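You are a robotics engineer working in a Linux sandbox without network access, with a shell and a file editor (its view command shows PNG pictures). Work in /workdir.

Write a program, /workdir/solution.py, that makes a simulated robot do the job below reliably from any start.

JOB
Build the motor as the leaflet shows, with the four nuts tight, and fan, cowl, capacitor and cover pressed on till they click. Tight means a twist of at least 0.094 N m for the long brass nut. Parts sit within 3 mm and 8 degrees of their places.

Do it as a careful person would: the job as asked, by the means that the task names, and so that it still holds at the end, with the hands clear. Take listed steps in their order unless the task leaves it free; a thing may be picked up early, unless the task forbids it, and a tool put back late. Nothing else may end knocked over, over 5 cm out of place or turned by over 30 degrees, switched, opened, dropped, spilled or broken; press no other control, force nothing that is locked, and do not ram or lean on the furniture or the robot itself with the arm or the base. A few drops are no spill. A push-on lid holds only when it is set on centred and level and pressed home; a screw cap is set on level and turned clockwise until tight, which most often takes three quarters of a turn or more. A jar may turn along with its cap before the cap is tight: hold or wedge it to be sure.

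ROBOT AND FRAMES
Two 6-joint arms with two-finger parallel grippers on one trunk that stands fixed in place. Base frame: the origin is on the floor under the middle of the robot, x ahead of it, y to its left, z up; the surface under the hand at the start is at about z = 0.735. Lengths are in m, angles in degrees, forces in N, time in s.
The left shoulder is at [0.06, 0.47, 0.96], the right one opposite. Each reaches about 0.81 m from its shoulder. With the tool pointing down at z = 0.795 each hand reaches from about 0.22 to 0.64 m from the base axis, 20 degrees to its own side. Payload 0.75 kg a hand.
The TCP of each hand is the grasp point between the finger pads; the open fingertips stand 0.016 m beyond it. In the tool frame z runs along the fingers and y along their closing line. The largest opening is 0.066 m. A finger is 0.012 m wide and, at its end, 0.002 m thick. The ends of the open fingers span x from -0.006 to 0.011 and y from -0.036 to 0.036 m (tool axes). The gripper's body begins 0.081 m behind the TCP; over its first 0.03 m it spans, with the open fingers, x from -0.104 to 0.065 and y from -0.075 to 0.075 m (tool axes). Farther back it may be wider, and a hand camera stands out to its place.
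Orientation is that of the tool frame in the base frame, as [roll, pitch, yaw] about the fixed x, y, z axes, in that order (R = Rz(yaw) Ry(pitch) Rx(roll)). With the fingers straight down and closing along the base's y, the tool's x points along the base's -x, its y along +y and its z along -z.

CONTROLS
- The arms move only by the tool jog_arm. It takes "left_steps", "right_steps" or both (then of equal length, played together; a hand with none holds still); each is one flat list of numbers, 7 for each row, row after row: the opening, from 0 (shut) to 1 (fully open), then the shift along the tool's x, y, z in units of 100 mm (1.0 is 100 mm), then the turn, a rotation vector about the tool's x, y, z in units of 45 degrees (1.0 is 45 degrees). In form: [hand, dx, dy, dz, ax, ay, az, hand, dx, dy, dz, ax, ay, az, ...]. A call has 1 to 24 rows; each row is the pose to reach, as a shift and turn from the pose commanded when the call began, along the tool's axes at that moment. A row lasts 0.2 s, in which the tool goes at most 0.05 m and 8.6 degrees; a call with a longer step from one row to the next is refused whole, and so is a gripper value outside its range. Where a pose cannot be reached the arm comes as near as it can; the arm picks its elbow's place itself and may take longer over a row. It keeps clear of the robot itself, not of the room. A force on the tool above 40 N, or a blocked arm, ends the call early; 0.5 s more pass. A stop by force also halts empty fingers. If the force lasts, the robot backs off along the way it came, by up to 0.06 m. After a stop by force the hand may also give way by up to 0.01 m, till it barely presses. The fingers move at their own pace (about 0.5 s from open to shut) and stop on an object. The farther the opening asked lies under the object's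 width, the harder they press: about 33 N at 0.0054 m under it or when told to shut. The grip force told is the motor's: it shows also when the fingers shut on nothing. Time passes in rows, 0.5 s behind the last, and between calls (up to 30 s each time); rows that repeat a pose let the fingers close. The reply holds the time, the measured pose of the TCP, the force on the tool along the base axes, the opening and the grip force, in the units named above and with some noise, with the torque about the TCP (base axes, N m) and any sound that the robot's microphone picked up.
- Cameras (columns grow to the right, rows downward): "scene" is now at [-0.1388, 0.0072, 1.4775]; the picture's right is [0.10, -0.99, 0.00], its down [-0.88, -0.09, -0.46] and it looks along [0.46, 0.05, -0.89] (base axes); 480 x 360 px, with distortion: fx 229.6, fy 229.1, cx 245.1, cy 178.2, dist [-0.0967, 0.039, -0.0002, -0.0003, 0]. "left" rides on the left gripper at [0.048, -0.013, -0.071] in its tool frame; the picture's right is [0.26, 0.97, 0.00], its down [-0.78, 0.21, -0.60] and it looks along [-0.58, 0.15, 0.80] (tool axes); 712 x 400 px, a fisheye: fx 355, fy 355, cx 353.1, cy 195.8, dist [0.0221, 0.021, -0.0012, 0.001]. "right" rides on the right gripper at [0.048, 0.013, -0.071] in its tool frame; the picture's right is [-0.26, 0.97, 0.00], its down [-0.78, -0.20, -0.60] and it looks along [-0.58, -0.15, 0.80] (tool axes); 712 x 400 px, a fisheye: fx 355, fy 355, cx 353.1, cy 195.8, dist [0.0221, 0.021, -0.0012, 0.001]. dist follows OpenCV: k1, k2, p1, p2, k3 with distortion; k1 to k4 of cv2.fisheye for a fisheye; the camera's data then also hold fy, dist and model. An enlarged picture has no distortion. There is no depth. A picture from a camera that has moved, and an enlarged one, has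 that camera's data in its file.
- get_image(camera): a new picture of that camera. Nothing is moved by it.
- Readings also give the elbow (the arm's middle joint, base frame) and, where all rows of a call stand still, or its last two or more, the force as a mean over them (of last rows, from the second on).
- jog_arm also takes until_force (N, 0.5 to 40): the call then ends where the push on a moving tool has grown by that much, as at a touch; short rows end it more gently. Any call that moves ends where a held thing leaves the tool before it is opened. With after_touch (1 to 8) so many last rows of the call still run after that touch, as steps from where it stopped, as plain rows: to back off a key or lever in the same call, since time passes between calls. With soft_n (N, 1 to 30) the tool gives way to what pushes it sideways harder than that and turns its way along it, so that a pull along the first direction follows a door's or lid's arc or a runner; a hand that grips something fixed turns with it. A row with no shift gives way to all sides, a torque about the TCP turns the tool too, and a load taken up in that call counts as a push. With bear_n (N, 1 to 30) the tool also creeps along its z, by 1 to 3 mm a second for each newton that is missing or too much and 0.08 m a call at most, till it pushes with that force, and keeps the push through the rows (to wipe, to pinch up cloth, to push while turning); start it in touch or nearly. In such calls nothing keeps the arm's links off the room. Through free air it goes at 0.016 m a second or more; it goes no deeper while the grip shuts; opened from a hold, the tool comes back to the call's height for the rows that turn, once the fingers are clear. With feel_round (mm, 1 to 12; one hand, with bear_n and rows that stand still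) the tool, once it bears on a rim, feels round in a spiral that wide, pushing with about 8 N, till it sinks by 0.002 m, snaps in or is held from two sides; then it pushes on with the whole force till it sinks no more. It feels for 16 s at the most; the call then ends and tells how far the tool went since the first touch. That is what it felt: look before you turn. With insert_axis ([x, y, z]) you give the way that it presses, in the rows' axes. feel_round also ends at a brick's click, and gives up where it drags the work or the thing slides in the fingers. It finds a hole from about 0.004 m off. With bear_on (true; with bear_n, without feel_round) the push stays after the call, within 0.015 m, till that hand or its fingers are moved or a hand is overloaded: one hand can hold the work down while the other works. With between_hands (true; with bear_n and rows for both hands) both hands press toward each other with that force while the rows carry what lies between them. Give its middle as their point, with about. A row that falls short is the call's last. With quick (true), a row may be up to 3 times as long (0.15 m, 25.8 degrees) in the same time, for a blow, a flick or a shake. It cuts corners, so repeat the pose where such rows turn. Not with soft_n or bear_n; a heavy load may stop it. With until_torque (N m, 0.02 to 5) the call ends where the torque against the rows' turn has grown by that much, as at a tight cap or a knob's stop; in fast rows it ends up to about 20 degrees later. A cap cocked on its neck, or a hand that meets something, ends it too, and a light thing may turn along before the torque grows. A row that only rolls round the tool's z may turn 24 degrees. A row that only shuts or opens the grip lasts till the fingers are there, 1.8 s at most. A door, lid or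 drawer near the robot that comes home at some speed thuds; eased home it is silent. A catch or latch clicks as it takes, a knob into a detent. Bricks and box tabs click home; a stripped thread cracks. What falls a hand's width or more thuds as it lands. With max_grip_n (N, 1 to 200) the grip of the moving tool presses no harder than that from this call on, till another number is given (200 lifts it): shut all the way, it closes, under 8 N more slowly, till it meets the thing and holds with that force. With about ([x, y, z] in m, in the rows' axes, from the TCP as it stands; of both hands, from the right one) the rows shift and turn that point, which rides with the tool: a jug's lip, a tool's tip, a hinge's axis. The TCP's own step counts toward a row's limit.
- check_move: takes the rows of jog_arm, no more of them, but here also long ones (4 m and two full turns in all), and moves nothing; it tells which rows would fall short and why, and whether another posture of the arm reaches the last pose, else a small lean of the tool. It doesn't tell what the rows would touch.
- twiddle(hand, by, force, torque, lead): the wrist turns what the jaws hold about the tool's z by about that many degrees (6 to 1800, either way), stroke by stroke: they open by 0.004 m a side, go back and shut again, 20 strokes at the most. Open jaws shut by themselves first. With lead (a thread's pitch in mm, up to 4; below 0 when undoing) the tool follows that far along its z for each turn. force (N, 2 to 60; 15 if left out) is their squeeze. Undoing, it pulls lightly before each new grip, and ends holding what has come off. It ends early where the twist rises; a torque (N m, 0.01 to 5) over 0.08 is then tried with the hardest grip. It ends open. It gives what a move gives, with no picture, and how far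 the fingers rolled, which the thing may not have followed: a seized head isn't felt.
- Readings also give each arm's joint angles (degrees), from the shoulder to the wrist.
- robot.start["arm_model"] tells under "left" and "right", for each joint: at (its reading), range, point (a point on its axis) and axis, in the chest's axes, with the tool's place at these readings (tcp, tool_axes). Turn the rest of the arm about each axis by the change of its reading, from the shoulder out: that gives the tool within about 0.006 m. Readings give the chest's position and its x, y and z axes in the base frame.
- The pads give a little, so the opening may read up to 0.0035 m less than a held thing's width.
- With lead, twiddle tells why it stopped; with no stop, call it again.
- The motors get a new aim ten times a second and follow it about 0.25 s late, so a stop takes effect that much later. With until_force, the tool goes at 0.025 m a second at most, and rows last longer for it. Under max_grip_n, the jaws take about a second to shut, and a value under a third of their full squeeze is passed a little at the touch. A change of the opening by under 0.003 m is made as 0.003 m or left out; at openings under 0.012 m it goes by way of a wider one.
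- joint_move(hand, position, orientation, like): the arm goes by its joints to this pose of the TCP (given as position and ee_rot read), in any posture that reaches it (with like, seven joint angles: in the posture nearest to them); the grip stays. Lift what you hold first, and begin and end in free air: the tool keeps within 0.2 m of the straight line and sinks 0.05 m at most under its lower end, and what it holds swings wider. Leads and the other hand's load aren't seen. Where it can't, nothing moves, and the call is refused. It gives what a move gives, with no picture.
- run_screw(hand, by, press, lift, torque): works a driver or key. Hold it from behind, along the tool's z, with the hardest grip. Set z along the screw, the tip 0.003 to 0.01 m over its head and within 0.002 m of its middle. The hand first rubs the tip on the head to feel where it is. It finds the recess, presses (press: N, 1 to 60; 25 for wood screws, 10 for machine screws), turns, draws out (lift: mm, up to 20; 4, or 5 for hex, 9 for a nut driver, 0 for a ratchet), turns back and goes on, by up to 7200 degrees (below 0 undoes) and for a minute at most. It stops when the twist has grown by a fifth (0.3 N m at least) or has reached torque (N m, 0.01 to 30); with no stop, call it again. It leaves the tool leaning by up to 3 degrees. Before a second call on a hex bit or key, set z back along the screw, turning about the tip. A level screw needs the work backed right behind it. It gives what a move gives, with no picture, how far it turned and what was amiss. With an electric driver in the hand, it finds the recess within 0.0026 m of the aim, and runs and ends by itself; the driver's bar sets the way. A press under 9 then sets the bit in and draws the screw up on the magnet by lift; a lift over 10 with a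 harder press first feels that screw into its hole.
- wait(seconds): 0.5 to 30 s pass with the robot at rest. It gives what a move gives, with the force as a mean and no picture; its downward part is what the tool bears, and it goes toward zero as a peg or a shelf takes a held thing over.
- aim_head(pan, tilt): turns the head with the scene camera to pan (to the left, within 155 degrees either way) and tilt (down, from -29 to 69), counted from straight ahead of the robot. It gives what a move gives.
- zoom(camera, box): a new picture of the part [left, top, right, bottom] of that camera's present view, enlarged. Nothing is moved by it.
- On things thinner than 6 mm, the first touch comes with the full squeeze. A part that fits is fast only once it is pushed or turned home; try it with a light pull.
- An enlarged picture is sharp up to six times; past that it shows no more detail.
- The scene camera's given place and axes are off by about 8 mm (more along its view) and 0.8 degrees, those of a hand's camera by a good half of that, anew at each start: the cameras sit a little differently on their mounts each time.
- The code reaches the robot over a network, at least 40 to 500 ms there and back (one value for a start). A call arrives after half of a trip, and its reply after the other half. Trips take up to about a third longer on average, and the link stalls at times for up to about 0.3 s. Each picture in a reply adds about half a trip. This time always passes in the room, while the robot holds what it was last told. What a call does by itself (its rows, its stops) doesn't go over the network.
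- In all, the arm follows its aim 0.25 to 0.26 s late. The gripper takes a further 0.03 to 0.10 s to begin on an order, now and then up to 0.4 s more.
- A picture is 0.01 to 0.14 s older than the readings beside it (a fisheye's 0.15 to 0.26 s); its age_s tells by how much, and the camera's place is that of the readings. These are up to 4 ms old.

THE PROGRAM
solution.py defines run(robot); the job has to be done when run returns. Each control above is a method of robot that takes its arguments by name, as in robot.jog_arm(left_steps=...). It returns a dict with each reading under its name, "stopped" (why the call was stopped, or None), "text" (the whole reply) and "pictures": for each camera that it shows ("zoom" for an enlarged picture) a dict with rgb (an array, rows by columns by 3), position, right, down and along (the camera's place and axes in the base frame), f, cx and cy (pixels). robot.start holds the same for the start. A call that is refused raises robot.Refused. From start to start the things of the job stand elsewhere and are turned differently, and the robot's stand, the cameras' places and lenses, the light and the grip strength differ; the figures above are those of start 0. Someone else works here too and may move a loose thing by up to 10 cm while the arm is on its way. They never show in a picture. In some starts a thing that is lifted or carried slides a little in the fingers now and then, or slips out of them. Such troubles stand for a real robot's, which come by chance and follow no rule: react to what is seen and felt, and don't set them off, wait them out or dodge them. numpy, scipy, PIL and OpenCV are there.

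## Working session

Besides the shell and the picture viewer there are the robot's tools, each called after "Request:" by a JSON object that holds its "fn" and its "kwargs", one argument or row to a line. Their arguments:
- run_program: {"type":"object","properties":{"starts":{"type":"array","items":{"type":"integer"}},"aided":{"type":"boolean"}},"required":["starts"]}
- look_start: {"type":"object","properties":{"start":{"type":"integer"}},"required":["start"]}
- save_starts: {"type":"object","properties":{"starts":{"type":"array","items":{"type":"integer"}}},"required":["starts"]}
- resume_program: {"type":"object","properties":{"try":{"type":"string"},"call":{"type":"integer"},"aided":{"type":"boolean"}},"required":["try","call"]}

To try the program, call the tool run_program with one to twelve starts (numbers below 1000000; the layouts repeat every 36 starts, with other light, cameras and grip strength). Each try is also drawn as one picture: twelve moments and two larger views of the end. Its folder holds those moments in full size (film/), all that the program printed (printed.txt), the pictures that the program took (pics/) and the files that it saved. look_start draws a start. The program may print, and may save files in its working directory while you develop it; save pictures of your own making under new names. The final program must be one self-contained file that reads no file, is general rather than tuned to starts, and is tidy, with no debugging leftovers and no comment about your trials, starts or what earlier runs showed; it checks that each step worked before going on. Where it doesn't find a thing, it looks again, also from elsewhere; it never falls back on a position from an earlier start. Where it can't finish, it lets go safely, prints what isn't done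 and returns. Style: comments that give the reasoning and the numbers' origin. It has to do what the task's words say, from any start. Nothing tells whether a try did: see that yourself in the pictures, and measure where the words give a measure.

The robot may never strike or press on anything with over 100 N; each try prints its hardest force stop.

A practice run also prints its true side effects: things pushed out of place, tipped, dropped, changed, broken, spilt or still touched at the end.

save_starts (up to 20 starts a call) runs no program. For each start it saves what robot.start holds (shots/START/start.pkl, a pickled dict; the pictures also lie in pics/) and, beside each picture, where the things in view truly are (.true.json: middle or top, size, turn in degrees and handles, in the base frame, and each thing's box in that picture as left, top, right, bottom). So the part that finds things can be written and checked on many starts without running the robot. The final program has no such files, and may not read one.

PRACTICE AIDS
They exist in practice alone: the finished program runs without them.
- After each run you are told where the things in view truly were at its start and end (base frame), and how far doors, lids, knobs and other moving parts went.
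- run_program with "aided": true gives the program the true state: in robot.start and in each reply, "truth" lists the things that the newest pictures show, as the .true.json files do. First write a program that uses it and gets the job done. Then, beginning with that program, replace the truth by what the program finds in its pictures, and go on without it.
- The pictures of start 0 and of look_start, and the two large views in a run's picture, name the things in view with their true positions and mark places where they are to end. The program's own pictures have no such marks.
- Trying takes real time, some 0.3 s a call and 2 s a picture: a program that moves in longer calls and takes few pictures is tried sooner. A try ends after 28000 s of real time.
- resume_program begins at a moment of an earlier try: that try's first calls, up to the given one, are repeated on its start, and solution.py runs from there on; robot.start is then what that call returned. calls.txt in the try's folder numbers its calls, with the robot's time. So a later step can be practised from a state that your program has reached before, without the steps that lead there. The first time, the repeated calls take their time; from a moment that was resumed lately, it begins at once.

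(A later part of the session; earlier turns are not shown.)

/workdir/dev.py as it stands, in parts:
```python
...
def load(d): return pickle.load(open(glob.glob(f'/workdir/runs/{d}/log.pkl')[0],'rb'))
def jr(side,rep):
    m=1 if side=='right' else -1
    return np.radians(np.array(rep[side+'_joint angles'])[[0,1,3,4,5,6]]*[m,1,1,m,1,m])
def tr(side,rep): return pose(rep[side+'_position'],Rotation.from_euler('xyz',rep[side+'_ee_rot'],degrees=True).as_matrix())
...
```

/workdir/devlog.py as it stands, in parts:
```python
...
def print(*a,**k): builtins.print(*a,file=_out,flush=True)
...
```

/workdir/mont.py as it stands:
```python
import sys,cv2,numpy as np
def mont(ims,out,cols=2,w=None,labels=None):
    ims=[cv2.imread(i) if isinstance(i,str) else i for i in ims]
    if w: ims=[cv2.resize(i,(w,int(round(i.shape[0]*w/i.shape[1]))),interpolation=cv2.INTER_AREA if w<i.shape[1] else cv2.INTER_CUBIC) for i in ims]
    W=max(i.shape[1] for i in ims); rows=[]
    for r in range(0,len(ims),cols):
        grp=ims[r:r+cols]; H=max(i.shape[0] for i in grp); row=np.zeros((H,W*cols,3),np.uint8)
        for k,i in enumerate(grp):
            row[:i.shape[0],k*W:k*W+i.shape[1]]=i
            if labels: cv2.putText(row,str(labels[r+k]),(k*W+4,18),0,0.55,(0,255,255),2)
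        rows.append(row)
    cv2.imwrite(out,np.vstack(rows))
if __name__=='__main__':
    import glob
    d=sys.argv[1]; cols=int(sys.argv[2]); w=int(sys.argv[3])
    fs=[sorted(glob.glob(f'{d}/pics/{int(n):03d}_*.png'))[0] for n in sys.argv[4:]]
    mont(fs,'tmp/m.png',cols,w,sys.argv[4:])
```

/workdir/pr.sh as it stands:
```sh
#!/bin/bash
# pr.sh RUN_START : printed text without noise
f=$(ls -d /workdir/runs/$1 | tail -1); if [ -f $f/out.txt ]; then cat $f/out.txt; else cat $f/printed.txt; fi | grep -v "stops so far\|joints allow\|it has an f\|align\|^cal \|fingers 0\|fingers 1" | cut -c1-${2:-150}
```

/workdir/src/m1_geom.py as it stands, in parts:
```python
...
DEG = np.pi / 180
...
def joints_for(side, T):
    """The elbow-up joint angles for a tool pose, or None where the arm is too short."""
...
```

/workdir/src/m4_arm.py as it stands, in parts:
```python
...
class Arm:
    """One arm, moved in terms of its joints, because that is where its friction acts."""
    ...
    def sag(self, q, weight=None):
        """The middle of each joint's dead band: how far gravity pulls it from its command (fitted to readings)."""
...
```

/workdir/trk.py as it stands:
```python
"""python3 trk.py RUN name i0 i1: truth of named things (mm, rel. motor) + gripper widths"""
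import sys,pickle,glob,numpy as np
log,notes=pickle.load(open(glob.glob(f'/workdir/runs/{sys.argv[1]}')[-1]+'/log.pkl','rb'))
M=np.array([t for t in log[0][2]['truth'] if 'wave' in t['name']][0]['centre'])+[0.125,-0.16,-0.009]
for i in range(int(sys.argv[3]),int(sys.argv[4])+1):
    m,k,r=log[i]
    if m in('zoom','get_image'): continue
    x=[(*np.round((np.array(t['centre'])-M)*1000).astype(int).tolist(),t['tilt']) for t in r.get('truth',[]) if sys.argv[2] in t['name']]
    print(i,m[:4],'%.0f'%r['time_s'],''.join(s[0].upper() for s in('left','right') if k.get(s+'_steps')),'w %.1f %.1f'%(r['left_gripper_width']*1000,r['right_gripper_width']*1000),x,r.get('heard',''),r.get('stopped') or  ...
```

```bash
cd /workdir && f(){ ./pr.sh 018_start$1 160 | grep -v "track" | sed 's/np.float64//g' | grep -m1 -B$3 -A$4 "$2" | cut -c1-200; }; f 4 "t=230" 8 3; echo; f 1 "t=1167" 9 6; echo; f 1 "FAILED cover" 8 22; echo; f 10 "t=993" 5 12; echo; f 3 "t=305" 7 10; echo; f 7 "t=1265" 4 3
```

```text
===== stator t=203 call 136
  plan t=203 stator left lean 50 head 0 cost 10.7 drag [-50.54  32.33   0.  ]
   locate [(0.71), (0.63), (0.42), (0.53)] [-1.45 -0.51 -0.09] [0.03 0.   0.  ] at [117.75  73.62  -0.68] tilt 0.1
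  plan t=217 stator left lean 50 head 0 cost 10.7 drag [-50.49  32.42   0.  ]
   grip [ 0.03 -0.14 -0.68] [ 0.08 -0.11  0.17] width 59.6 force 33.3
   measure 0.27 [ 0.55 -4.27  1.68] [-1.05 -1.73  0.  ] at [ 66.54 103.05  26.16] tilt 1.2
   measure 0.73 [ 7.66 -8.95  0.5 ] [-7.86 -6.59 -0.  ] at [73.65 98.37 24.98] tilt 9.5
  carry stator left lean 50 head -53 cost 0.0 -> spot [ -30. -280.] lying False tilt 9
  t=230 out of the left arm's reach
   measure 0.72 [ 0.16 -0.15  0.61] [-0.03 -0.04 -0.  ] at [73.8  98.23 25.59] tilt 9.5
  carry stator left lean 50 head -53 cost 0.0 -> spot [ -30. -280.] lying False tilt 9
  t=230 out of the left arm's reach

    sink [-130.05  -59.66   -0.8 ] short 1.0 [0.4, 0.7, 2.7]
    sink [-129.91  -59.72   -0.8 ] short 2.0 [-3.1, 5.1, 6.3]
    sink [-129.87  -59.88   -0.89] short 3.9 [-2.5, 5.3, 7.2]
  plan t=1138 nut left lean 52 head 7 cost 9.0
   locate [(0.89)] [-1.13  0.27 -0.13] [-0.68 -0.28 52.38] at [97.78 -4.65 -0.25] tilt 0.8
  plan t=1148 nut left lean 55 head 7 cost 9.7
   grip [0.38 0.7  0.55] [ 0.02 -0.27  0.11] width 12.2 force 32.9
   measure 0.84 [ 1.24 -1.49 -0.58] [ 4.59 -0.73 -0.79] at [97.89 -6.72 25.99] tilt 5.2
  carry nut left lean 55 head 8 cost 2.5
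  t=1167 no clear way for the left hand
   measure 0.87 [-0.13 -0.21  0.1 ] [ 0.4  -0.02 -0.47] at [96.01 -5.63 69.36] tilt 5.9
  carry nut left lean 55 head 9 cost 2.5
  t=1167 no clear way for the left hand
survey: missing [] [('nut', [-164, 422, 291], 59), ('cowl', [-130, -60, 0], 0), ('cover', [-180, -202, 0], 30), ('fan', [-13, -217, 0], 0), ('capac', [124, -111
   measure 0.79 [-0.92 -0.22 -1.3 ] [ 0.44 -2.11  1.93] at [-164.54  421.8   290.17] tilt 56.9
  carry nut left lean 55 head 60 cost 7.3 -> spot [-30. 180.] lying False tilt 0

  plan t=1552 cover right lean 30 head 60 cost 8.0 -> spot [-130.  -60.] lying False tilt 15
   locate [(0.92)] [-0.37  1.89 -3.72] [6.87 4.78 3.96] at [-179.95 -199.83   -3.42] tilt 24.4
  plan t=1573 cover left lean 25 head -45 cost 6.8 -> spot [-130.  -60.] lying False tilt 0
   locate [(0.84)] [ 1.5   0.39 -0.09] [ 0.83 -0.5  -0.03] at [-178.45 -199.44   -3.5 ] tilt 24.9
  plan t=1615 cover right lean 15 head 90 cost 10.2
   grip [-1.04 -1.17  1.89] [ 0.03 -0.33  0.04] width 49.3 force 18.8
   measure 0.84 [-1.32 -1.48  0.39] [-0.99  2.01  0.95] at [-180.91 -200.59   22.49] tilt 22.7
  carry cover right lean 15 head 89 cost 10.2
FAILED cover TypeError("unsupported operand type(s) for +: 'NoneType' and 'float'")
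Traceback (most recent call last):
  File "solution.py", line 2564, in main
    for goal in goals: m.persist(lambda attempt: m.put_in(goal,attempt))
                       ~~~~~~~~~^^^^^^^^^^^^^^^^^^^^^^^^^^^^^^^^^^^^^^^^
  File "solution.py", line 2549, in persist
    return work(attempt)
  File "solution.py", line 2564, in <lambda>
    for goal in goals: m.persist(lambda attempt: m.put_in(goal,attempt))
                                                 ~~~~~~~~^^^^^^^^^^^^^^
  File "solution.py", line 2325, in put_in
    self.insert(self.fetch(goal, afresh=attempt % 3 == 2))
    ~~~~~~~~~~~^^^^^^^^^^^^^^^^^^^^^^^^^^^^^^^^^^^^^^^^^^^
  File "solution.py", line 2191, in insert
    self.bring(plan, goal.entry)
    ~~~~~~~~~~^^^^^^^^^^^^^^^^^^
  File "solution.py", line 2152, in bring
    view = self.view(arm, apply(self.bench.base, 60 * MM * UP), 0.22)
  File "solution.py", line 1847, in view
    view, other = arm.look(at, size), self.other(arm)
                  ~~~~~~~~^^^^^^^^^^
  File "solution.py", line 883, in look

   measure 0.83 [0.21 0.14 0.17] [ 0.17 -0.11  0.55] at [-27.62  28.24 135.72] tilt 0.5
    sink [-28.09  28.08 128.84] short -0.9 [0.4, -0.9, 0.9]
    sink [-28.21  27.85 127.03] short 0.2 [-1.3, -1.6, 3.1]
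   measure 0.82 [-0.09 -0.21  0.02] [ -0.75  -0.73 -44.36] at [-28.09  27.79 127.05] tilt 1.0
  plan t=985 nut left lean 50 head 7 cost 7.8
  t=993 no clear way for the left hand
  search nut [103.97  40.87   9.01]
survey: missing [] [('cowl', [86, -218, 0], 0), ('cover', [149, -339, 0], 2), ('fan', [-20, -189, 0], 0), ('capac', [146, -14, 0], 0), ('sling', [85, 280, 6], 0
  plan t=1005 nut left lean 50 head 7 cost 7.8
  t=1005 no clear way for the left hand
  search nut [103.97  40.87   9.01]
survey: missing [] [('cowl', [86, -218, 0], 0), ('cover', [149, -339, 0], 2), ('fan', [-20, -189, 0], 0), ('capac', [146, -14, 0], 0), ('sling', [85, 280, 6], 0
  plan t=1019 nut left lean 50 head 7 cost 7.8
  t=1019 no clear way for the left hand
  search nut [103.97  40.87   9.01]
survey: missing [] [('cowl', [86, -218, 0], 0), ('cover', [149, -339, 0], 2), ('fan', [-20, -189, 0], 0), ('capac', [146, -14, 0], 0), ('sling', [85, 280, 6], 0
  plan t=1033 nut left lean 50 head 7 cost 7.8
   locate [(0.95)] [-0.13  0.39 -0.14] [0.16 0.07 1.91] at [103.87  41.23  -0.13] tilt 0.1

===== stator t=254 call 145
  plan t=254 stator left lean 35 head 0 cost 4.6 drag [-29.89  52.02   0.  ]
   locate [(0.86)] [-1.38  0.46 -0.65] [ 0.21 -0.16  0.  ] at [150.99 -82.56  -1.18] tilt 0.2
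  plan t=275 stator left lean 35 head 0 cost 4.5 drag [-29.83  52.06   0.  ]
   grip [-1.21  0.34 -0.72] [-0.11 -0.75 -0.11] width 59.4 force 30.4
   measure 0.79 [ 1.08 -1.36  1.41] [-0.42 -0.16 -0.  ] at [118.59 -27.92   7.18] tilt 1.9
  carry stator left lean 35 head 0 cost 1.4
  t=305 the left arm was stopped: stopped in row 6 (left hand): the arm was blocked; the commanded pose is now the measured one
   measure 0.82 [-0.49 -0.17 -1.78] [-0.04 -0.02 -0.  ] at [109.75 -23.68  47.75] tilt 8.2
  carry stator left lean 35 head 0 cost 1.3
   measure 0.77 [-0.64  0.09  1.3 ] [-0.07  0.24  0.  ] at [-2.22 -0.27 71.46] tilt 0.6
   measure 0.80 [ 0.04 -0.11  0.1 ] [-0.03 -0.02 -0.  ] at [-0.22 -0.43 48.2 ] tilt 0.3
    sink [ 0.37 -0.17 42.5 ] short 0.3 [0.0, -0.6, -4.5]
    sink [ 0.93  0.19 41.92] short 1.4 [-0.5, -0.3, -0.2]
   measure 0.78 [0.25 0.16 0.17] [ 0.07  0.17 52.5 ] at [ 0.25  0.16 41.82] tilt 0.2
===== rotor t=340 call 193
  plan t=340 rotor left lean 10 head -45 cost 0.1
   locate [(0.85)] [-0.21  0.24 -0.15] [-0.04 -0.06 -0.  ] at [-55.11 374.1   -0.63] tilt 0.2

    sink [-27.65  27.69 127.04] short 0.3 [0.0, 0.1, 5.6]
   measure 0.92 [ 0.09 -0.31  0.12] [ 0.32 -0.01 72.92] at [-27.9   27.69 127.16] tilt 0.3
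  plan t=1251 nut right lean 42 head 52 cost 7.2
   locate [(0.93)] [-0.14 -0.54 -0.07] [-0.13  0.01 45.61] at [ 83.5  -29.13  -0.07] tilt 0.1
  t=1265 no nut is to be had
  search nut [ 83.51 -29.15   8.93]
survey: missing [] [('cowl', [79, -259, 0], 0), ('cover', [-185, -343, 0], 29), ('fan', [128, -131, 0], 0), ('capac', [-62, -315, 0], 1), ('sling', [85, 280, 6]
   locate [(0.92)] [ 0.16  0.19 -0.04] [-0.01  0.01 60.04] at [ 83.66 -28.95  -0.11] tilt 0.1
```

```bash
cd /workdir && sed -n 300,554p src/m5_plan.py
```

```text
        return self.pose(0, on_side(self.kind, np.arctan2(R[1, 2], R[0, 2])) if self.lying else rot_z(yaw_of(R)))

    def prospect(self, R):
        key = round(np.arctan2(R[1, 2], R[0, 2]) / (30 * DEG)) % 12 if self.lying else 0
            self.known[key] = self.outlook(self.rest(R))


class Plan:
    """A way to move a part: it is taken (`from_above`, or along the fingers), drawn out by `drag` and left at `goal`
    in the attitude R."""

    def __init__(self, cost, part=None, goal=None, arm=None, grasp=None, R=None, from_above=False, drag=None):
        self.cost, self.part, self.goal, self.arm, self.grasp, self.R = cost, part, goal, arm, grasp, R
        self.from_above, self.drag = from_above, drag
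        self.turned = 0  # how many rows of a stroke the hand has turned a nut

    def __bool__(self):
        return bool(self.cost < np.inf)

    @property
    def pick(self):
        """The tool's pose as it takes the part."""
        return self.part.pose @ self.grasp.twist @ self.grasp.tool

    def tool(self, z, turn=0.0):
        """The tool's pose with the part at the height z, turned clockwise by `turn`."""
        return self.goal.pose(z, rot_z(-turn) @ self.R) @ self.grasp.tool


def cheapest(plans):
    return min(plans, key=lambda plan: plan.cost, default=Plan(np.inf))


def plan_placing(bench, arm, part, grasp, goal, heights=None, sweep=0.0):
    """The best way to have a part at a goal, given how it is held: at these heights, and turned by up to `sweep`."""
    options, heights = [], heights or [goal.release]
    for cost, R in goal.attitudes(grasp):
        there = [goal.pose(z, rot_z(-turn) @ R) @ grasp.tool for turn in sorted({0, sweep / 2, sweep}) for z in heights]
        above = goal.pose(goal.clear, R) @ grasp.tool
        cost += 2 * strain(arm, there + [above])
        if cost < np.inf:
            options.append((cost + 3 * (not can_lift(arm, arm.geometry.joints(above), part.kind.weight)), R, there))
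    best = Plan(np.inf)
    for cost, R, there in sorted(options, key=lambda option: option[0]):
        if cost >= best.cost:
            break
        cost += place_crowding(bench, part, grasp, there, goal.clear - heights[0])
        if cost < best.cost:
            best = cheapest([best, Plan(cost + goal.prospect(R), part, goal, arm, grasp, R)])
    return best


def plan_touch(bench, arms, goal, grasp_at, heights, sweep=0.0):
    """The best way to get at the part that has been left at a goal; `grasp_at` gives the grasp for a lean."""
    best = Plan(np.inf)
    for lean, arm in itertools.product(np.arange(0, 61, 5) * DEG, arms):
        cost = (lean / (30 * DEG)) ** 2
        if cost < best.cost:
            plan = plan_placing(bench, arm, goal.part, grasp_at(lean), goal, heights, sweep)
            plan.cost += cost
            best = cheapest([best, plan])
    return best


def plan_move(bench, arms, part, start, goal, makeshift=False):
    """The best way to take a part from the pose `start` to a goal in one go."""
    options, placings, best = [], {}, Plan(np.inf)
    for grasp in grasps(part.kind, start, makeshift):
        T = start @ grasp.twist @ grasp.tool
        options += [(grasp.cost + strain(arm, [T]), arm, grasp, T) for arm in arms]
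    for least, arm, grasp, T in sorted(options, key=lambda option: option[0]):
        # Grasps that differ only by a turn which the goal allows are set down alike.
        key = (arm, grasp.style, round(grasp.heading / DEG, 1) % (360 / goal.fold) if goal.fold else 0)
        if least + (placings[key].cost if key in placings else 0) >= best.cost:
            continue
        cost, from_above = approach(bench, arm, part, T, grasp)
        if cost + grasp.cost >= best.cost:
            continue
        if key not in placings:
            placings[key] = plan_placing(bench, arm, part, grasp, goal)
        placing = placings[key]
        cost += grasp.cost + placing.cost
        drag = way_out(bench, arm, part, T, grasp) if cost < best.cost else None
        if drag is not None:
            R = placing.R @ rot_z(placing.grasp.heading - grasp.heading)
            best = cheapest([best, Plan(cost + np.linalg.norm(drag) / (60 * MM), part, goal, arm, grasp, R, from_above, drag)])
    return best


def free_spots(bench, part, arms):
    """Places on the tray with room for a part and a leaning hand: the best near each arm, and the best for both."""
    grid = np.array([(x, y, 15) for x in range(-130, 121, 20) for y in range(-380, 381, 20)]) * MM
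    room = np.min([shape.distance(apply(inverse(T), grid), 0.2) for shape, T in bench.solids([part]) + bench.fixed[1:3]], axis=0)
    room = np.minimum(room, np.minimum(grid[:, :2] - np.array(TRAY[0]) * MM, np.array(TRAY[1]) * MM - grid[:, :2]).min(1) + 15 * MM)
    # A hand that points down is at ease about 0.42 m from its shoulder.
    unease = [((np.linalg.norm((grid - apply(arm.geometry.foot, SHOULDER[arm.side]))[:, :2], axis=1) - 0.42) / 0.1) ** 2 for arm in arms]
    tight = np.where(room > part.kind.size + 20 * MM, (np.maximum(0, part.kind.size + 70 * MM - room) / (20 * MM)) ** 2, np.inf)
    picks = {np.argmin(tight + cost) for cost in unease + [np.max(unease, axis=0)]}
    return [grid[k, :2] for k in picks if tight[k] < np.inf]


def plan_via_spot(bench, arms, part, goal, plan_to):
    """The best of the plans that `plan_to` gives for free spots, counting what then remains to reach the goal."""
    def onward(T):
        return 3 + (plan_move(bench, arms, part, T, goal).cost if goal else 0)

    def standing(at):
        return Spot(part.kind, at, False, onward)

    def lying(at):
        def outlook(T):
            cost = onward(T)
            return cost if cost < np.inf or not stands else 3 + plan_move(bench, arms, part, T, standing(at)).cost
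        return Spot(part.kind, at, True, outlook)

    spots, stands = free_spots(bench, part, arms), part.kind is not ROTOR  # the rotor cannot stand on its tip
    best = cheapest(plan_to(standing(at)) for at in spots if stands)
    for at in spots:
        if part.kind.lies and not best:
            best = plan_to(lying(at))
    return best


def plan_part(bench, arms, part, goal, good_enough):
    """The first move that brings a part to a goal: straight there if that is easy, else by way of a free spot."""
    best = Plan(np.inf)
    for makeshift in (False, True):
        def plan_to(target):
            return plan_move(bench, arms, part, part.pose, target, makeshift)

        if goal and best.cost > good_enough:
            best = cheapest([best, plan_to(goal)])
        if best.cost > good_enough:
            staged = plan_via_spot(bench, arms, part, goal, plan_to)
            best = staged if staged.cost < best.cost - 1 else best
        good_enough += 6
    return best


def plan_job(bench, arms, parts, goal):
    """The first move toward getting one of the parts to a goal, be it to clear a neighbour out of the way."""
    best = cheapest(plan_move(bench, arms, part, part.pose, goal) for part in parts)
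    for part in parts:
        if best.cost > 12:
            best = cheapest([best, plan_part(bench, arms, part, goal, 12)])
    for part, other in itertools.product(parts, bench.loose()):
        if not best and other is not part and np.linalg.norm(other.middle - part.middle) < 0.15:
            bench.parts.remove(other)
            helps = plan_part(bench, arms, part, goal, 30)
            bench.parts.append(other)
            if helps:
                best = plan_part(bench, arms, other, None, 12)
    return best


# ---------------------------------------------------------------- ways through the air

def drawn_in(arm, T):
    """Joint angles for T, or for the nearest pose toward the shoulder to which the arm can lift its load."""
    toward = rot_z(azimuth(arm, T[:3, 3])) @ [1, 0, 0]
    for back in np.arange(0, 200, 10) * MM:
        q = arm.geometry.joints(shifted(T, -back * toward))
        if can_lift(arm, q, arm.load.kind.weight if arm.load else 0) and q[2] > LIMITS[0, 2]:
            return q
    return None


def route(bench, arm, goal, points, but=()):
    """Joint angles to swing through, so that `points` (tool frame) get to `goal` well clear of everything."""
    start, tool = arm.q, arm.geometry.tool
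    ends = [apply(tool(q), points) for q in (start, goal)]
    ends_room = [bench.room(P, but) for P in ends]

    def spare(a, b):
        moved = np.linalg.norm(apply(tool(a), points) - apply(tool(b), points), axis=1).max()
        least = np.inf
        for q in np.linspace(a, b, 3 + int(moved / (12 * MM)))[1:-1]:
            P = apply(tool(q), points)
            # In a fast swing the hand strays by 15 mm; near the ends it is slow, and may be as near as the ends are.
            needed = min(15 * MM, *(room - 1 * MM + 0.15 * np.linalg.norm(P - end, axis=1).max() for room, end in zip(ends_room, ends)))
            least = min(least, bench.room(P, but) - needed)
            if least < -10 * MM:
                break
        return least

    def raised(q, lowest, height):
        return drawn_in(arm, shifted(tool(q), (height - lowest) * UP)) if height > lowest + 10 * MM else None

    lows = [P[:, 2].min() for P in ends]
    best = (-np.inf, None)
    for height in (0, 60 * MM, 110 * MM, 160 * MM, 200 * MM):
        vias = [raised(q, low, height) for q, low in zip((start, goal), lows)]
        path = [start] + [q for q in vias if q is not None] + [goal]
        room = min(spare(a, b) for a, b in zip(path, path[1:]))
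        if room >= 0:
            return path[1:]
        best = max(best, (room, path[1:]), key=lambda option: option[0])
    if best[0] < -6 * MM:
        raise Trouble(f"no clear way for the {arm.side} hand")
    return best[1]


# ---------------------------------------------------------------- places to look from

def arm_points(arm, q=None):
    """A thinned-out cloud of an arm's hand and forearm."""
    q = arm.q if q is None else q
    tool = arm.geometry.tool(q)
    wrist = apply(tool, [0, 0, -WRIST_TO_TCP])
    back = -rot_z(q[0]) @ rot_y(q[1] + q[2]) @ UP * FOREARM
    return np.vstack([apply(tool, hand_points(arm.JAWS)[::12]), wrist + np.linspace(0, 1, 12)[:, None] * back])


def apart(A, B):
    return np.sqrt(((A[:, None] - B) ** 2).sum(-1).min())


def viewpoint(bench, arm, part, blockers=(), keep_off=None, beside=None):
    """Joint angles from which the hand camera sees a part well, or None.

    `keep_off`: points to stay away from. `beside`: another eye, from whose line of sight this one is to differ.
    """
    middle, options, hand = part.middle, [], hand_points(arm.JAWS)[::2]
    toward = azimuth(arm, middle)
    blockers = [(shape, inverse(T)) for shape, T in [*bench.solids([part]), *blockers]]
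    for turn, steep, far in itertools.product(np.arange(-75, 76, 15) * DEG, np.arange(20, 71, 10) * DEG, (0.15, 0.19, 0.24, 0.31)):
        sight = rot_z(toward + turn) @ [np.sin(steep), 0, -np.cos(steep)]
        eye = middle - sight * (far + part.kind.size)
        postures = []
        for off_axis in np.array([18, 30, 42]) * DEG:  # the camera sees between the fingers from 5 to 60 degrees
            R = tool_axes(toward + turn, steep - off_axis)
            T = pose(eye - R @ arm.eye[:3, 3], R)
            postures.append((strain(arm, [T]), off_axis, T))
        cost, _, T = min(postures, key=lambda posture: posture[:2])
        if cost < np.inf:
            cost = 0.4 * cost + 8 * far + np.abs(arm.geometry.joints(T) - arm.q).max() / 4
            if beside is not None:
                cost += 4 * (sight @ unit(middle - beside)) ** 2
            options.append((cost, T, eye))
    best = (np.inf, None)
    for cost, T, eye in sorted(options, key=lambda option: option[0]):
        if cost >= best[0]:
            break
        local = apply(inverse(part.pose), eye)
        P = part.kind.shape.outline(local)[0]
        P = apply(part.pose, P[~part.kind.shape.hides(P, local, 0.1 * MM)])
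        hidden = np.any([shape.hides(apply(back, P), apply(back, eye), -0.5 * MM) for shape, back in blockers], axis=0)
        cost += 6 * hidden.mean()
        if cost < best[0] and bench.room(apply(T, hand)) > 20 * MM:
            q = arm.geometry.joints(T)
            if keep_off is None or apart(arm_points(arm, q), keep_off) > 55 * MM:
                best = (cost, q)
    return best[1]
```

```bash
cd /workdir && cat > jl.py <<'EOF'
"""python3 jl.py RUN side i0 i1: joints per call"""
from dev import *
log,notes=load(sys.argv[1]); side=sys.argv[2]
class L: pass
a=Arm.__new__(Arm); a.side=side; a.load=None
for i in range(int(sys.argv[3]),min(len(log),int(sys.argv[4])+1)):
    m,k,r=log[i]
    if side+'_position' not in r or m in('zoom','get_image'): continue
    q=jr(side,r); q2=joints_for(side,tr(side,r))
    print(i,m[:4],len(k.get(side+'_steps',[]))//7,'t%.0f'%r['time_s'],np.round(q/DEG,1),r[side+'_position'],r[side+'_contact_force'],'sag %.2f'%(a.sag(q2,4.3)[1]/DEG) if q2 is not None else None,(r.get('stopped') or '')[:50])
EOF
python3 jl.py 018_start1 left 1024 1030;python3 jl.py 018_start1 right 1022 1030; python3 jl.py 018_start3 left 160 176;  python3 trk.py 018_start3 stator 164 176; python3 jl.py 018_start4 left 143 152; ./pr.sh 018_start6 170 | awk '/===== stator/,/===== rotor/' | grep -v track
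```

```text
1024 jog_ 0 t1670 [  0.7 -15.5 106.5  -0.   88.7   0.2] [0.3385, 0.4731, 1.0601] [-0.5, 0.6, -0.1] sag 0.94 
1025 wait 0 t1671 [  0.7 -15.5 106.5  -0.1  88.7   0.2] [0.3385, 0.4731, 1.0601] [0.1, 0.3, 0.3] sag 0.94 
1026 jog_ 0 t1673 [  0.7 -15.5 106.5  -0.1  88.7   0.2] [0.3385, 0.4731, 1.0601] [0.2, 0.1, 0.9] sag 0.94 
1027 jog_ 0 t1678 [  0.7 -15.5 106.5  -0.1  88.7   0.2] [0.3385, 0.4731, 1.0602] [0.0, 0.6, -0.9] sag 0.94 
1028 jog_ 0 t1679 [  0.7 -15.5 106.5  -0.1  88.7   0.2] [0.3385, 0.4731, 1.0602] [1.0, -0.5, 0.6] sag 0.94 
1022 jog_ 3 t1668 [56.4 45.4 77.8 -1.2 44.9  9.3] [0.3657, -0.0155, 0.7689] [-1.8, -3.4, 7.0] sag 2.22 
1023 jog_ 4 t1669 [56.4 45.4 77.8 -1.2 44.5  9.2] [0.3663, -0.0143, 0.7692] [-0.7, 0.5, -0.5] sag 2.23 
1024 jog_ 1 t1670 [56.4 45.4 77.8 -0.9 44.7  8.9] [0.3655, -0.0143, 0.7689] [-1.3, -0.3, 1.6] sag 2.23 
1025 wait 0 t1671 [56.4 45.4 77.8 -0.9 44.6  8.9] [0.3656, -0.0141, 0.7689] [0.0, 0.7, 0.0] sag 2.23 
1026 jog_ 6 t1673 [56.5 43.5 77.  -0.8 47.4  8.8] [0.3658, -0.0126, 0.7894] [1.0, 3.0, -1.6] sag 2.22 
1027 jog_ 20 t1678 [  0.7 -14.6 105.4  -0.3  89.1   0.4] [0.3425, -0.4673, 1.0616] [3.1, 0.5, 1.7] sag 0.96 
1028 jog_ 1 t1679 [  0.7 -14.6 105.6  -0.3  89.    0.3] [0.342, -0.4675, 1.0606] [3.1, 1.1, 0.9] sag 0.96 
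160 jog_ 7 t295 [-37.6  59.5  44.8 -13.1  41.5  22.8] [0.5905, 0.024, 0.8247] [-5.3, 5.3, 0.4] sag 2.68 
161 jog_ 1 t296 [-37.5  59.9  44.1 -13.4  41.9  22.8] [0.5913, 0.0232, 0.8249] [-6.8, 5.3, 1.3] sag 2.68 
162 jog_ 3 t298 [-37.6  59.8  43.2 -13.1  43.6  22.3] [0.5901, 0.0231, 0.8286] [4.5, -2.8, -10.6] sag 2.68 
163 jog_ 7 t300 [-35.1  46.5  69.7 -20.5  31.1  31.9] [0.5613, 0.0728, 0.8286] [9.6, -7.7, -10.5] sag 2.45 
164 jog_ 6 t302 [-34.9  46.1  69.1 -18.5  33.7  30.5] [0.56, 0.0775, 0.8321] [7.7, -4.6, -14.0] sag 2.44 
166 jog_ 4 t303 [-34.8  46.   67.6 -17.9  37.1  29.4] [0.5586, 0.0785, 0.8373] [8.0, -5.8, -13.2] sag 2.44 
167 jog_ 6 t305 [-34.7  45.9  58.8 -15.   50.1  24.9] [0.5586, 0.0772, 0.8744] [0.4, -0.3, -5.4] sag 2.46 stopped in row 6 (left hand): the arm was blocked;
169 jog_ 5 t308 [-34.7  43.5  42.4 -12.7  68.9  19.9] [0.5576, 0.0756, 0.9817] [1.4, -1.3, -8.3] sag 2.46 
170 jog_ 10 t310 [-54.9  21.4  83.1  31.9  58.7 -66.3] [0.4329, 0.0973, 0.9759] [3.5, -5.1, -6.2] sag 1.96 
171 jog_ 4 t312 [-54.8  21.3  85.   33.1  56.9 -68.2] [0.4335, 0.0999, 0.9683] [3.1, -3.7, -5.1] sag 1.95 
173 jog_ 9 t314 [-54.7  26.6  91.3  38.5  47.6 -77.1] [0.4341, 0.1008, 0.8958] [0.0, 0.2, -5.4] sag 1.99 
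174 jog_ 0 t320 [-54.6  26.7  91.5  38.6  47.6 -77.1] [0.4339, 0.1016, 0.8943] [-1.1, 0.0, -4.7] sag 1.99 
164 jog_ 302 L w 59.4 66.0 [(119, -28, 43, 2)]  
166 jog_ 303 L w 59.4 66.0 [(116, -26, 48, 4)]  
167 jog_ 305 L w 59.4 66.0 [(114, -26, 85, 8)]  stopped in row 6 (left hand): the arm was blocked; the commanded pose is now the measured one
169 jog_ 308 L w 59.4 66.0 [(114, -27, 192, 9)]  
170 jog_ 310 L w 59.4 66.0 [(-3, -3, 189, 1)]  
171 jog_ 312 L w 59.4 66.0 [(-2, -1, 182, 0)]  
173 jog_ 314 L w 59.4 66.0 [(-2, -1, 109, 0)]  
174 jog_ 320 R w 59.4 66.0 [(-2, 0, 108, 0)]  
143 jog_ 2 t220 [-25.   53.6  60.  -51.9  28.5  61.5] [0.6528, 0.1109, 0.8457] [-5.6, 2.6, 1.6] sag 2.61 
144 jog_ 5 t222 [-25.6  56.5  55.8 -49.6  28.8  58.7] [0.6587, 0.102, 0.8377] [-5.0, 3.4, 1.6] sag 2.66 
145 jog_ 7 t224 [-26.2  59.9  51.1 -47.3  29.3  55.7] [0.6641, 0.0929, 0.828] [-5.3, 2.9, 1.4] sag 2.70 
146 jog_ 1 t225 [-26.1  60.   50.6 -47.   29.9  55.6] [0.664, 0.0926, 0.828] [-4.0, 2.8, 2.6] sag 2.70 
147 jog_ 2 t226 [-26.1  59.5  51.2 -46.5  30.5  54.8] [0.6612, 0.0936, 0.8283] [11.5, -4.5, -10.4] sag 2.69 
148 jog_ 6 t228 [-25.1  46.1  76.5 -67.3  23.2  78.5] [0.6162, 0.1289, 0.8387] [4.6, -3.0, -9.2] sag 2.44 
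149 jog_ 5 t230 [-25.5  44.5  76.1 -62.   24.1  72.5] [0.6141, 0.1257, 0.8535] [1.4, 0.4, -9.4] sag 2.44 
152 jog_ 18 t235 [ -0.  -15.3 106.1  -0.2  89.   -0.1] [0.3391, 0.4693, 1.0613] [3.5, -0.2, -4.7] sag 0.94 
===== stator t=220 call 132
  plan t=220 stator left lean 70 head -90 cost 19.0 drag [-54.78  83.66   0.  ] ahead -5.2
   locate [np.float64(0.65), np.float64(0.65), np.float64(0.02), np.float64(0.35)] [-4.18  1.19  0.11] [-0.55 -0.23  0.  ] at [158.09  12.88  -1.57] tilt 17.9
  plan t=249 stator left lean 70 head -90 cost 15.0 drag [-54.63  83.76   0.  ]
   grip [-0.68  0.44  0.72] [-0.08 -0.35 -0.19] width 59.1 force 32.9
   measure 0.46 [2.39 3.   4.13] [ 0.71 -1.88  0.  ] at [104.93 100.86  27.6 ] tilt 16.2
   measure 0.51 [ 11.57 -12.35  -2.01] [ -8.36 -12.41   2.85] at [114.11  85.51  21.47] tilt 10.6
  carry stator left lean 70 head -82 cost 2.7
   measure 0.61 [ 3.71 -4.32 -0.94] [ 1.28  1.04 -0.  ] at [ 5.67 -1.12 75.58] tilt 1.7
  t=286 the stator has shifted in the fingers
   measure 0.60 [ 0.19 -0.92  1.09] [-1.19 -0.52  0.  ] at [  5.83  -1.51 141.26] tilt 0.6
   measure 0.60 [ 0.19 -0.92  1.09] [-1.19 -0.52  0.  ] at [  5.83  -1.51 141.26] tilt 0.6
  carry stator left lean 70 head -90 cost 2.9
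   measure 0.48 [-0.64  0.15 -1.9 ] [0.93 0.16 0.  ] at [ 1.49  1.33 76.55] tilt 1.1
   measure 0.62 [-0.36  1.05 -2.18] [ 1.3   0.45 -0.  ] at [ 1.78  2.23 76.27] tilt 1.4
   measure 0.60 [ 0.08 -0.07  0.79] [ 0.07 -0.15  0.  ] at [ 0.66 -0.2  51.75] tilt 0.8
    sink [ 0.39  0.25 46.31] short 0.6 [1.4, -0.6, -3.9]
    sink [ 0.38 -0.06 41.93] short 0.8 [-3.2, 2.2, -2.4]
   measure 0.79 [ 0.27 -0.02  0.18] [  0.06   0.02 -52.5 ] at [ 0.27 -0.02 41.83] tilt 0.1
===== rotor t=311 call 177
```

```bash
cd /workdir; ls; wc -l src/*.py; cat build.py; cat exp11.py; cat ed.py
```

```text
an1.py
an10.py
an11.py
an2.py
an3.py
an4.py
an5.py
an6.py
an7.py
an8.py
an9.py
ba0.py
ba1.py
base1.py
boxfit.py
build.py
ci.py
dev.py
devlog.py
ed.py
ef.py
exp1.py
exp10.py
exp11.py
exp2.py
exp3.py
exp4.py
exp5.py
exp6.py
exp7.py
exp8.py
exp9.py
fing.py
jl.py
kerr.py
kfit.py
kfit2.py
kin.py
lib0.py
mock.py
mont.py
parts1.py
pics
plant.py
plant2.py
plant3.py
pr.sh
prof.py
runs
sagfit.py
setup0.py
shots
showv.py
solution.py
src
src_v1
src_v2
src_v3
src_v4
st2.py
start0
stiff.py
surv.py
tmp
tr.py
trk.py
wstat.py
   128 src/m1_geom.py
   291 src/m2_vision.py
   181 src/m3_shapes.py
   305 src/m4_arm.py
   554 src/m5_plan.py
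   190 src/m6_find.py
    92 src/m7_setup.py
   227 src/m8_look.py
   351 src/m9_a_fit.py
   143 src/m9_b_job.py
  2462 total
"""python3 build.py [exp.py ...] [RUN:checkpoint]: concatenates src modules (+ dev logging, an experiment, a saved state) into solution.py"""
import glob,sys,pickle,re
t='\n\n\n'.join(open(f).read().strip('\n') for f in sorted(glob.glob('/workdir/src/m[0-9]_*.py')))+'\n'
if len(sys.argv)>1:
    t+='\n\n'+open('/workdir/devlog.py').read()+'\nSTATE=None\n'
    for f in sys.argv[1:]:
        if ':' in f:
            run,name=f.split(':'); d=glob.glob(f'/workdir/runs/{run}*')[-1]; log,notes=pickle.load(open(d+'/log.pkl','rb'))
            i,_,k=[n for n in notes if n[1]=='checkpoint' and n[2]['name']==name][-1]
            L=[l for l in open(d+'/calls.txt') if re.match(r'\s*\d',l)]; off=len(L)-(len(log)-1)
            print(d.split('/')[-1],'log index',i,'time',log[i][2]['time_s'],'->',L[i+off-1][:100].strip())
            t+=f"\nSTATE={k['state']!r}\n"
        elif '=' in f: t+='\n'+f+'\n'
        else: t+='\n\n'+open(f).read()
open('/workdir/solution.py','w').write(t); compile(t,'s','exec'); print(len(t.split('\n')),'lines')
class Stop(BaseException): pass
def main(robot):
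    cap=globals().get('CAP',2000); nuts=globals().get('NUTS','place'); tries=globals().get('TRIES',4)
    call=Link.call
    def capped(self,control,**k):
        if self.readings['time_s']>cap: raise Stop()
        return call(self,control,**k)
    Link.call=capped
    def persist(self, work):
        for attempt in range(tries):
            try:
                if attempt:
                    self.free_hands()
                    if attempt % 2 == 0 or not any(arm.load for arm in self.arms): self.survey()
                return work(attempt)
            except Trouble as trouble:
                say(f"  t={self.link.readings['time_s']:.0f} {trouble}"); last=trouble
        raise last
    Fitter.persist=persist
    done=[]
    try:
        m=Mechanic(robot); steps=leaflet(m.bench.base); broken=False
        m.persist(lambda attempt: attempt or m.survey())
        for name,goals in steps:
            if broken and name not in ('cover','capacitor'): continue
            print('=====',name,'t=%.0f call %d'%(m.link.readings['time_s'],len(robot.log))); robot.note('step',name=name)
            try:
                if goals[0].kind is NUT and nuts=='full': m.fit_nuts(goals)
                else:
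                    for goal in goals: m.persist(lambda attempt: m.put_in(goal,attempt))
                done.append('%s %.0f'%(name.split()[-1][:4],m.link.readings['time_s']))
            except Exception as e:
                say('FAILED',name,repr(e)); print(traceback.format_exc()); broken=broken or name in ('stator','rotor','top end shield')
                try: m.stand_down()
                except Exception as e: say('stand_down',repr(e)); print(traceback.format_exc())
            robot.save()
        m.stand_down()
    except Stop: say('time cap')
    finally: say(', '.join(done))
def sub(f,a,b,n=1):
    t=open(f).read(); assert t.count(a)>=1,(f,a); open(f,'w').write(t.replace(a,b) if n==0 else t.replace(a,b,n))
def between(f,a,b,new):
    t=open(f).read(); i=t.index(a); j=t.index(b,i) if b else len(t); open(f,'w').write(t[:i]+new+t[j:])
M1,M2,M3,M4,M5,M6,M7,M8,M9=['/workdir/src/'+x for x in ('m1_geom.py','m2_vision.py','m3_shapes.py','m4_arm.py','m5_plan.py','m6_find.py','m7_setup.py','m8_handle.py','m9_job.py')]
M8='/workdir/src/m8_look.py'; MA='/workdir/src/m9_a_fit.py'; MB='/workdir/src/m9_b_job.py'
```

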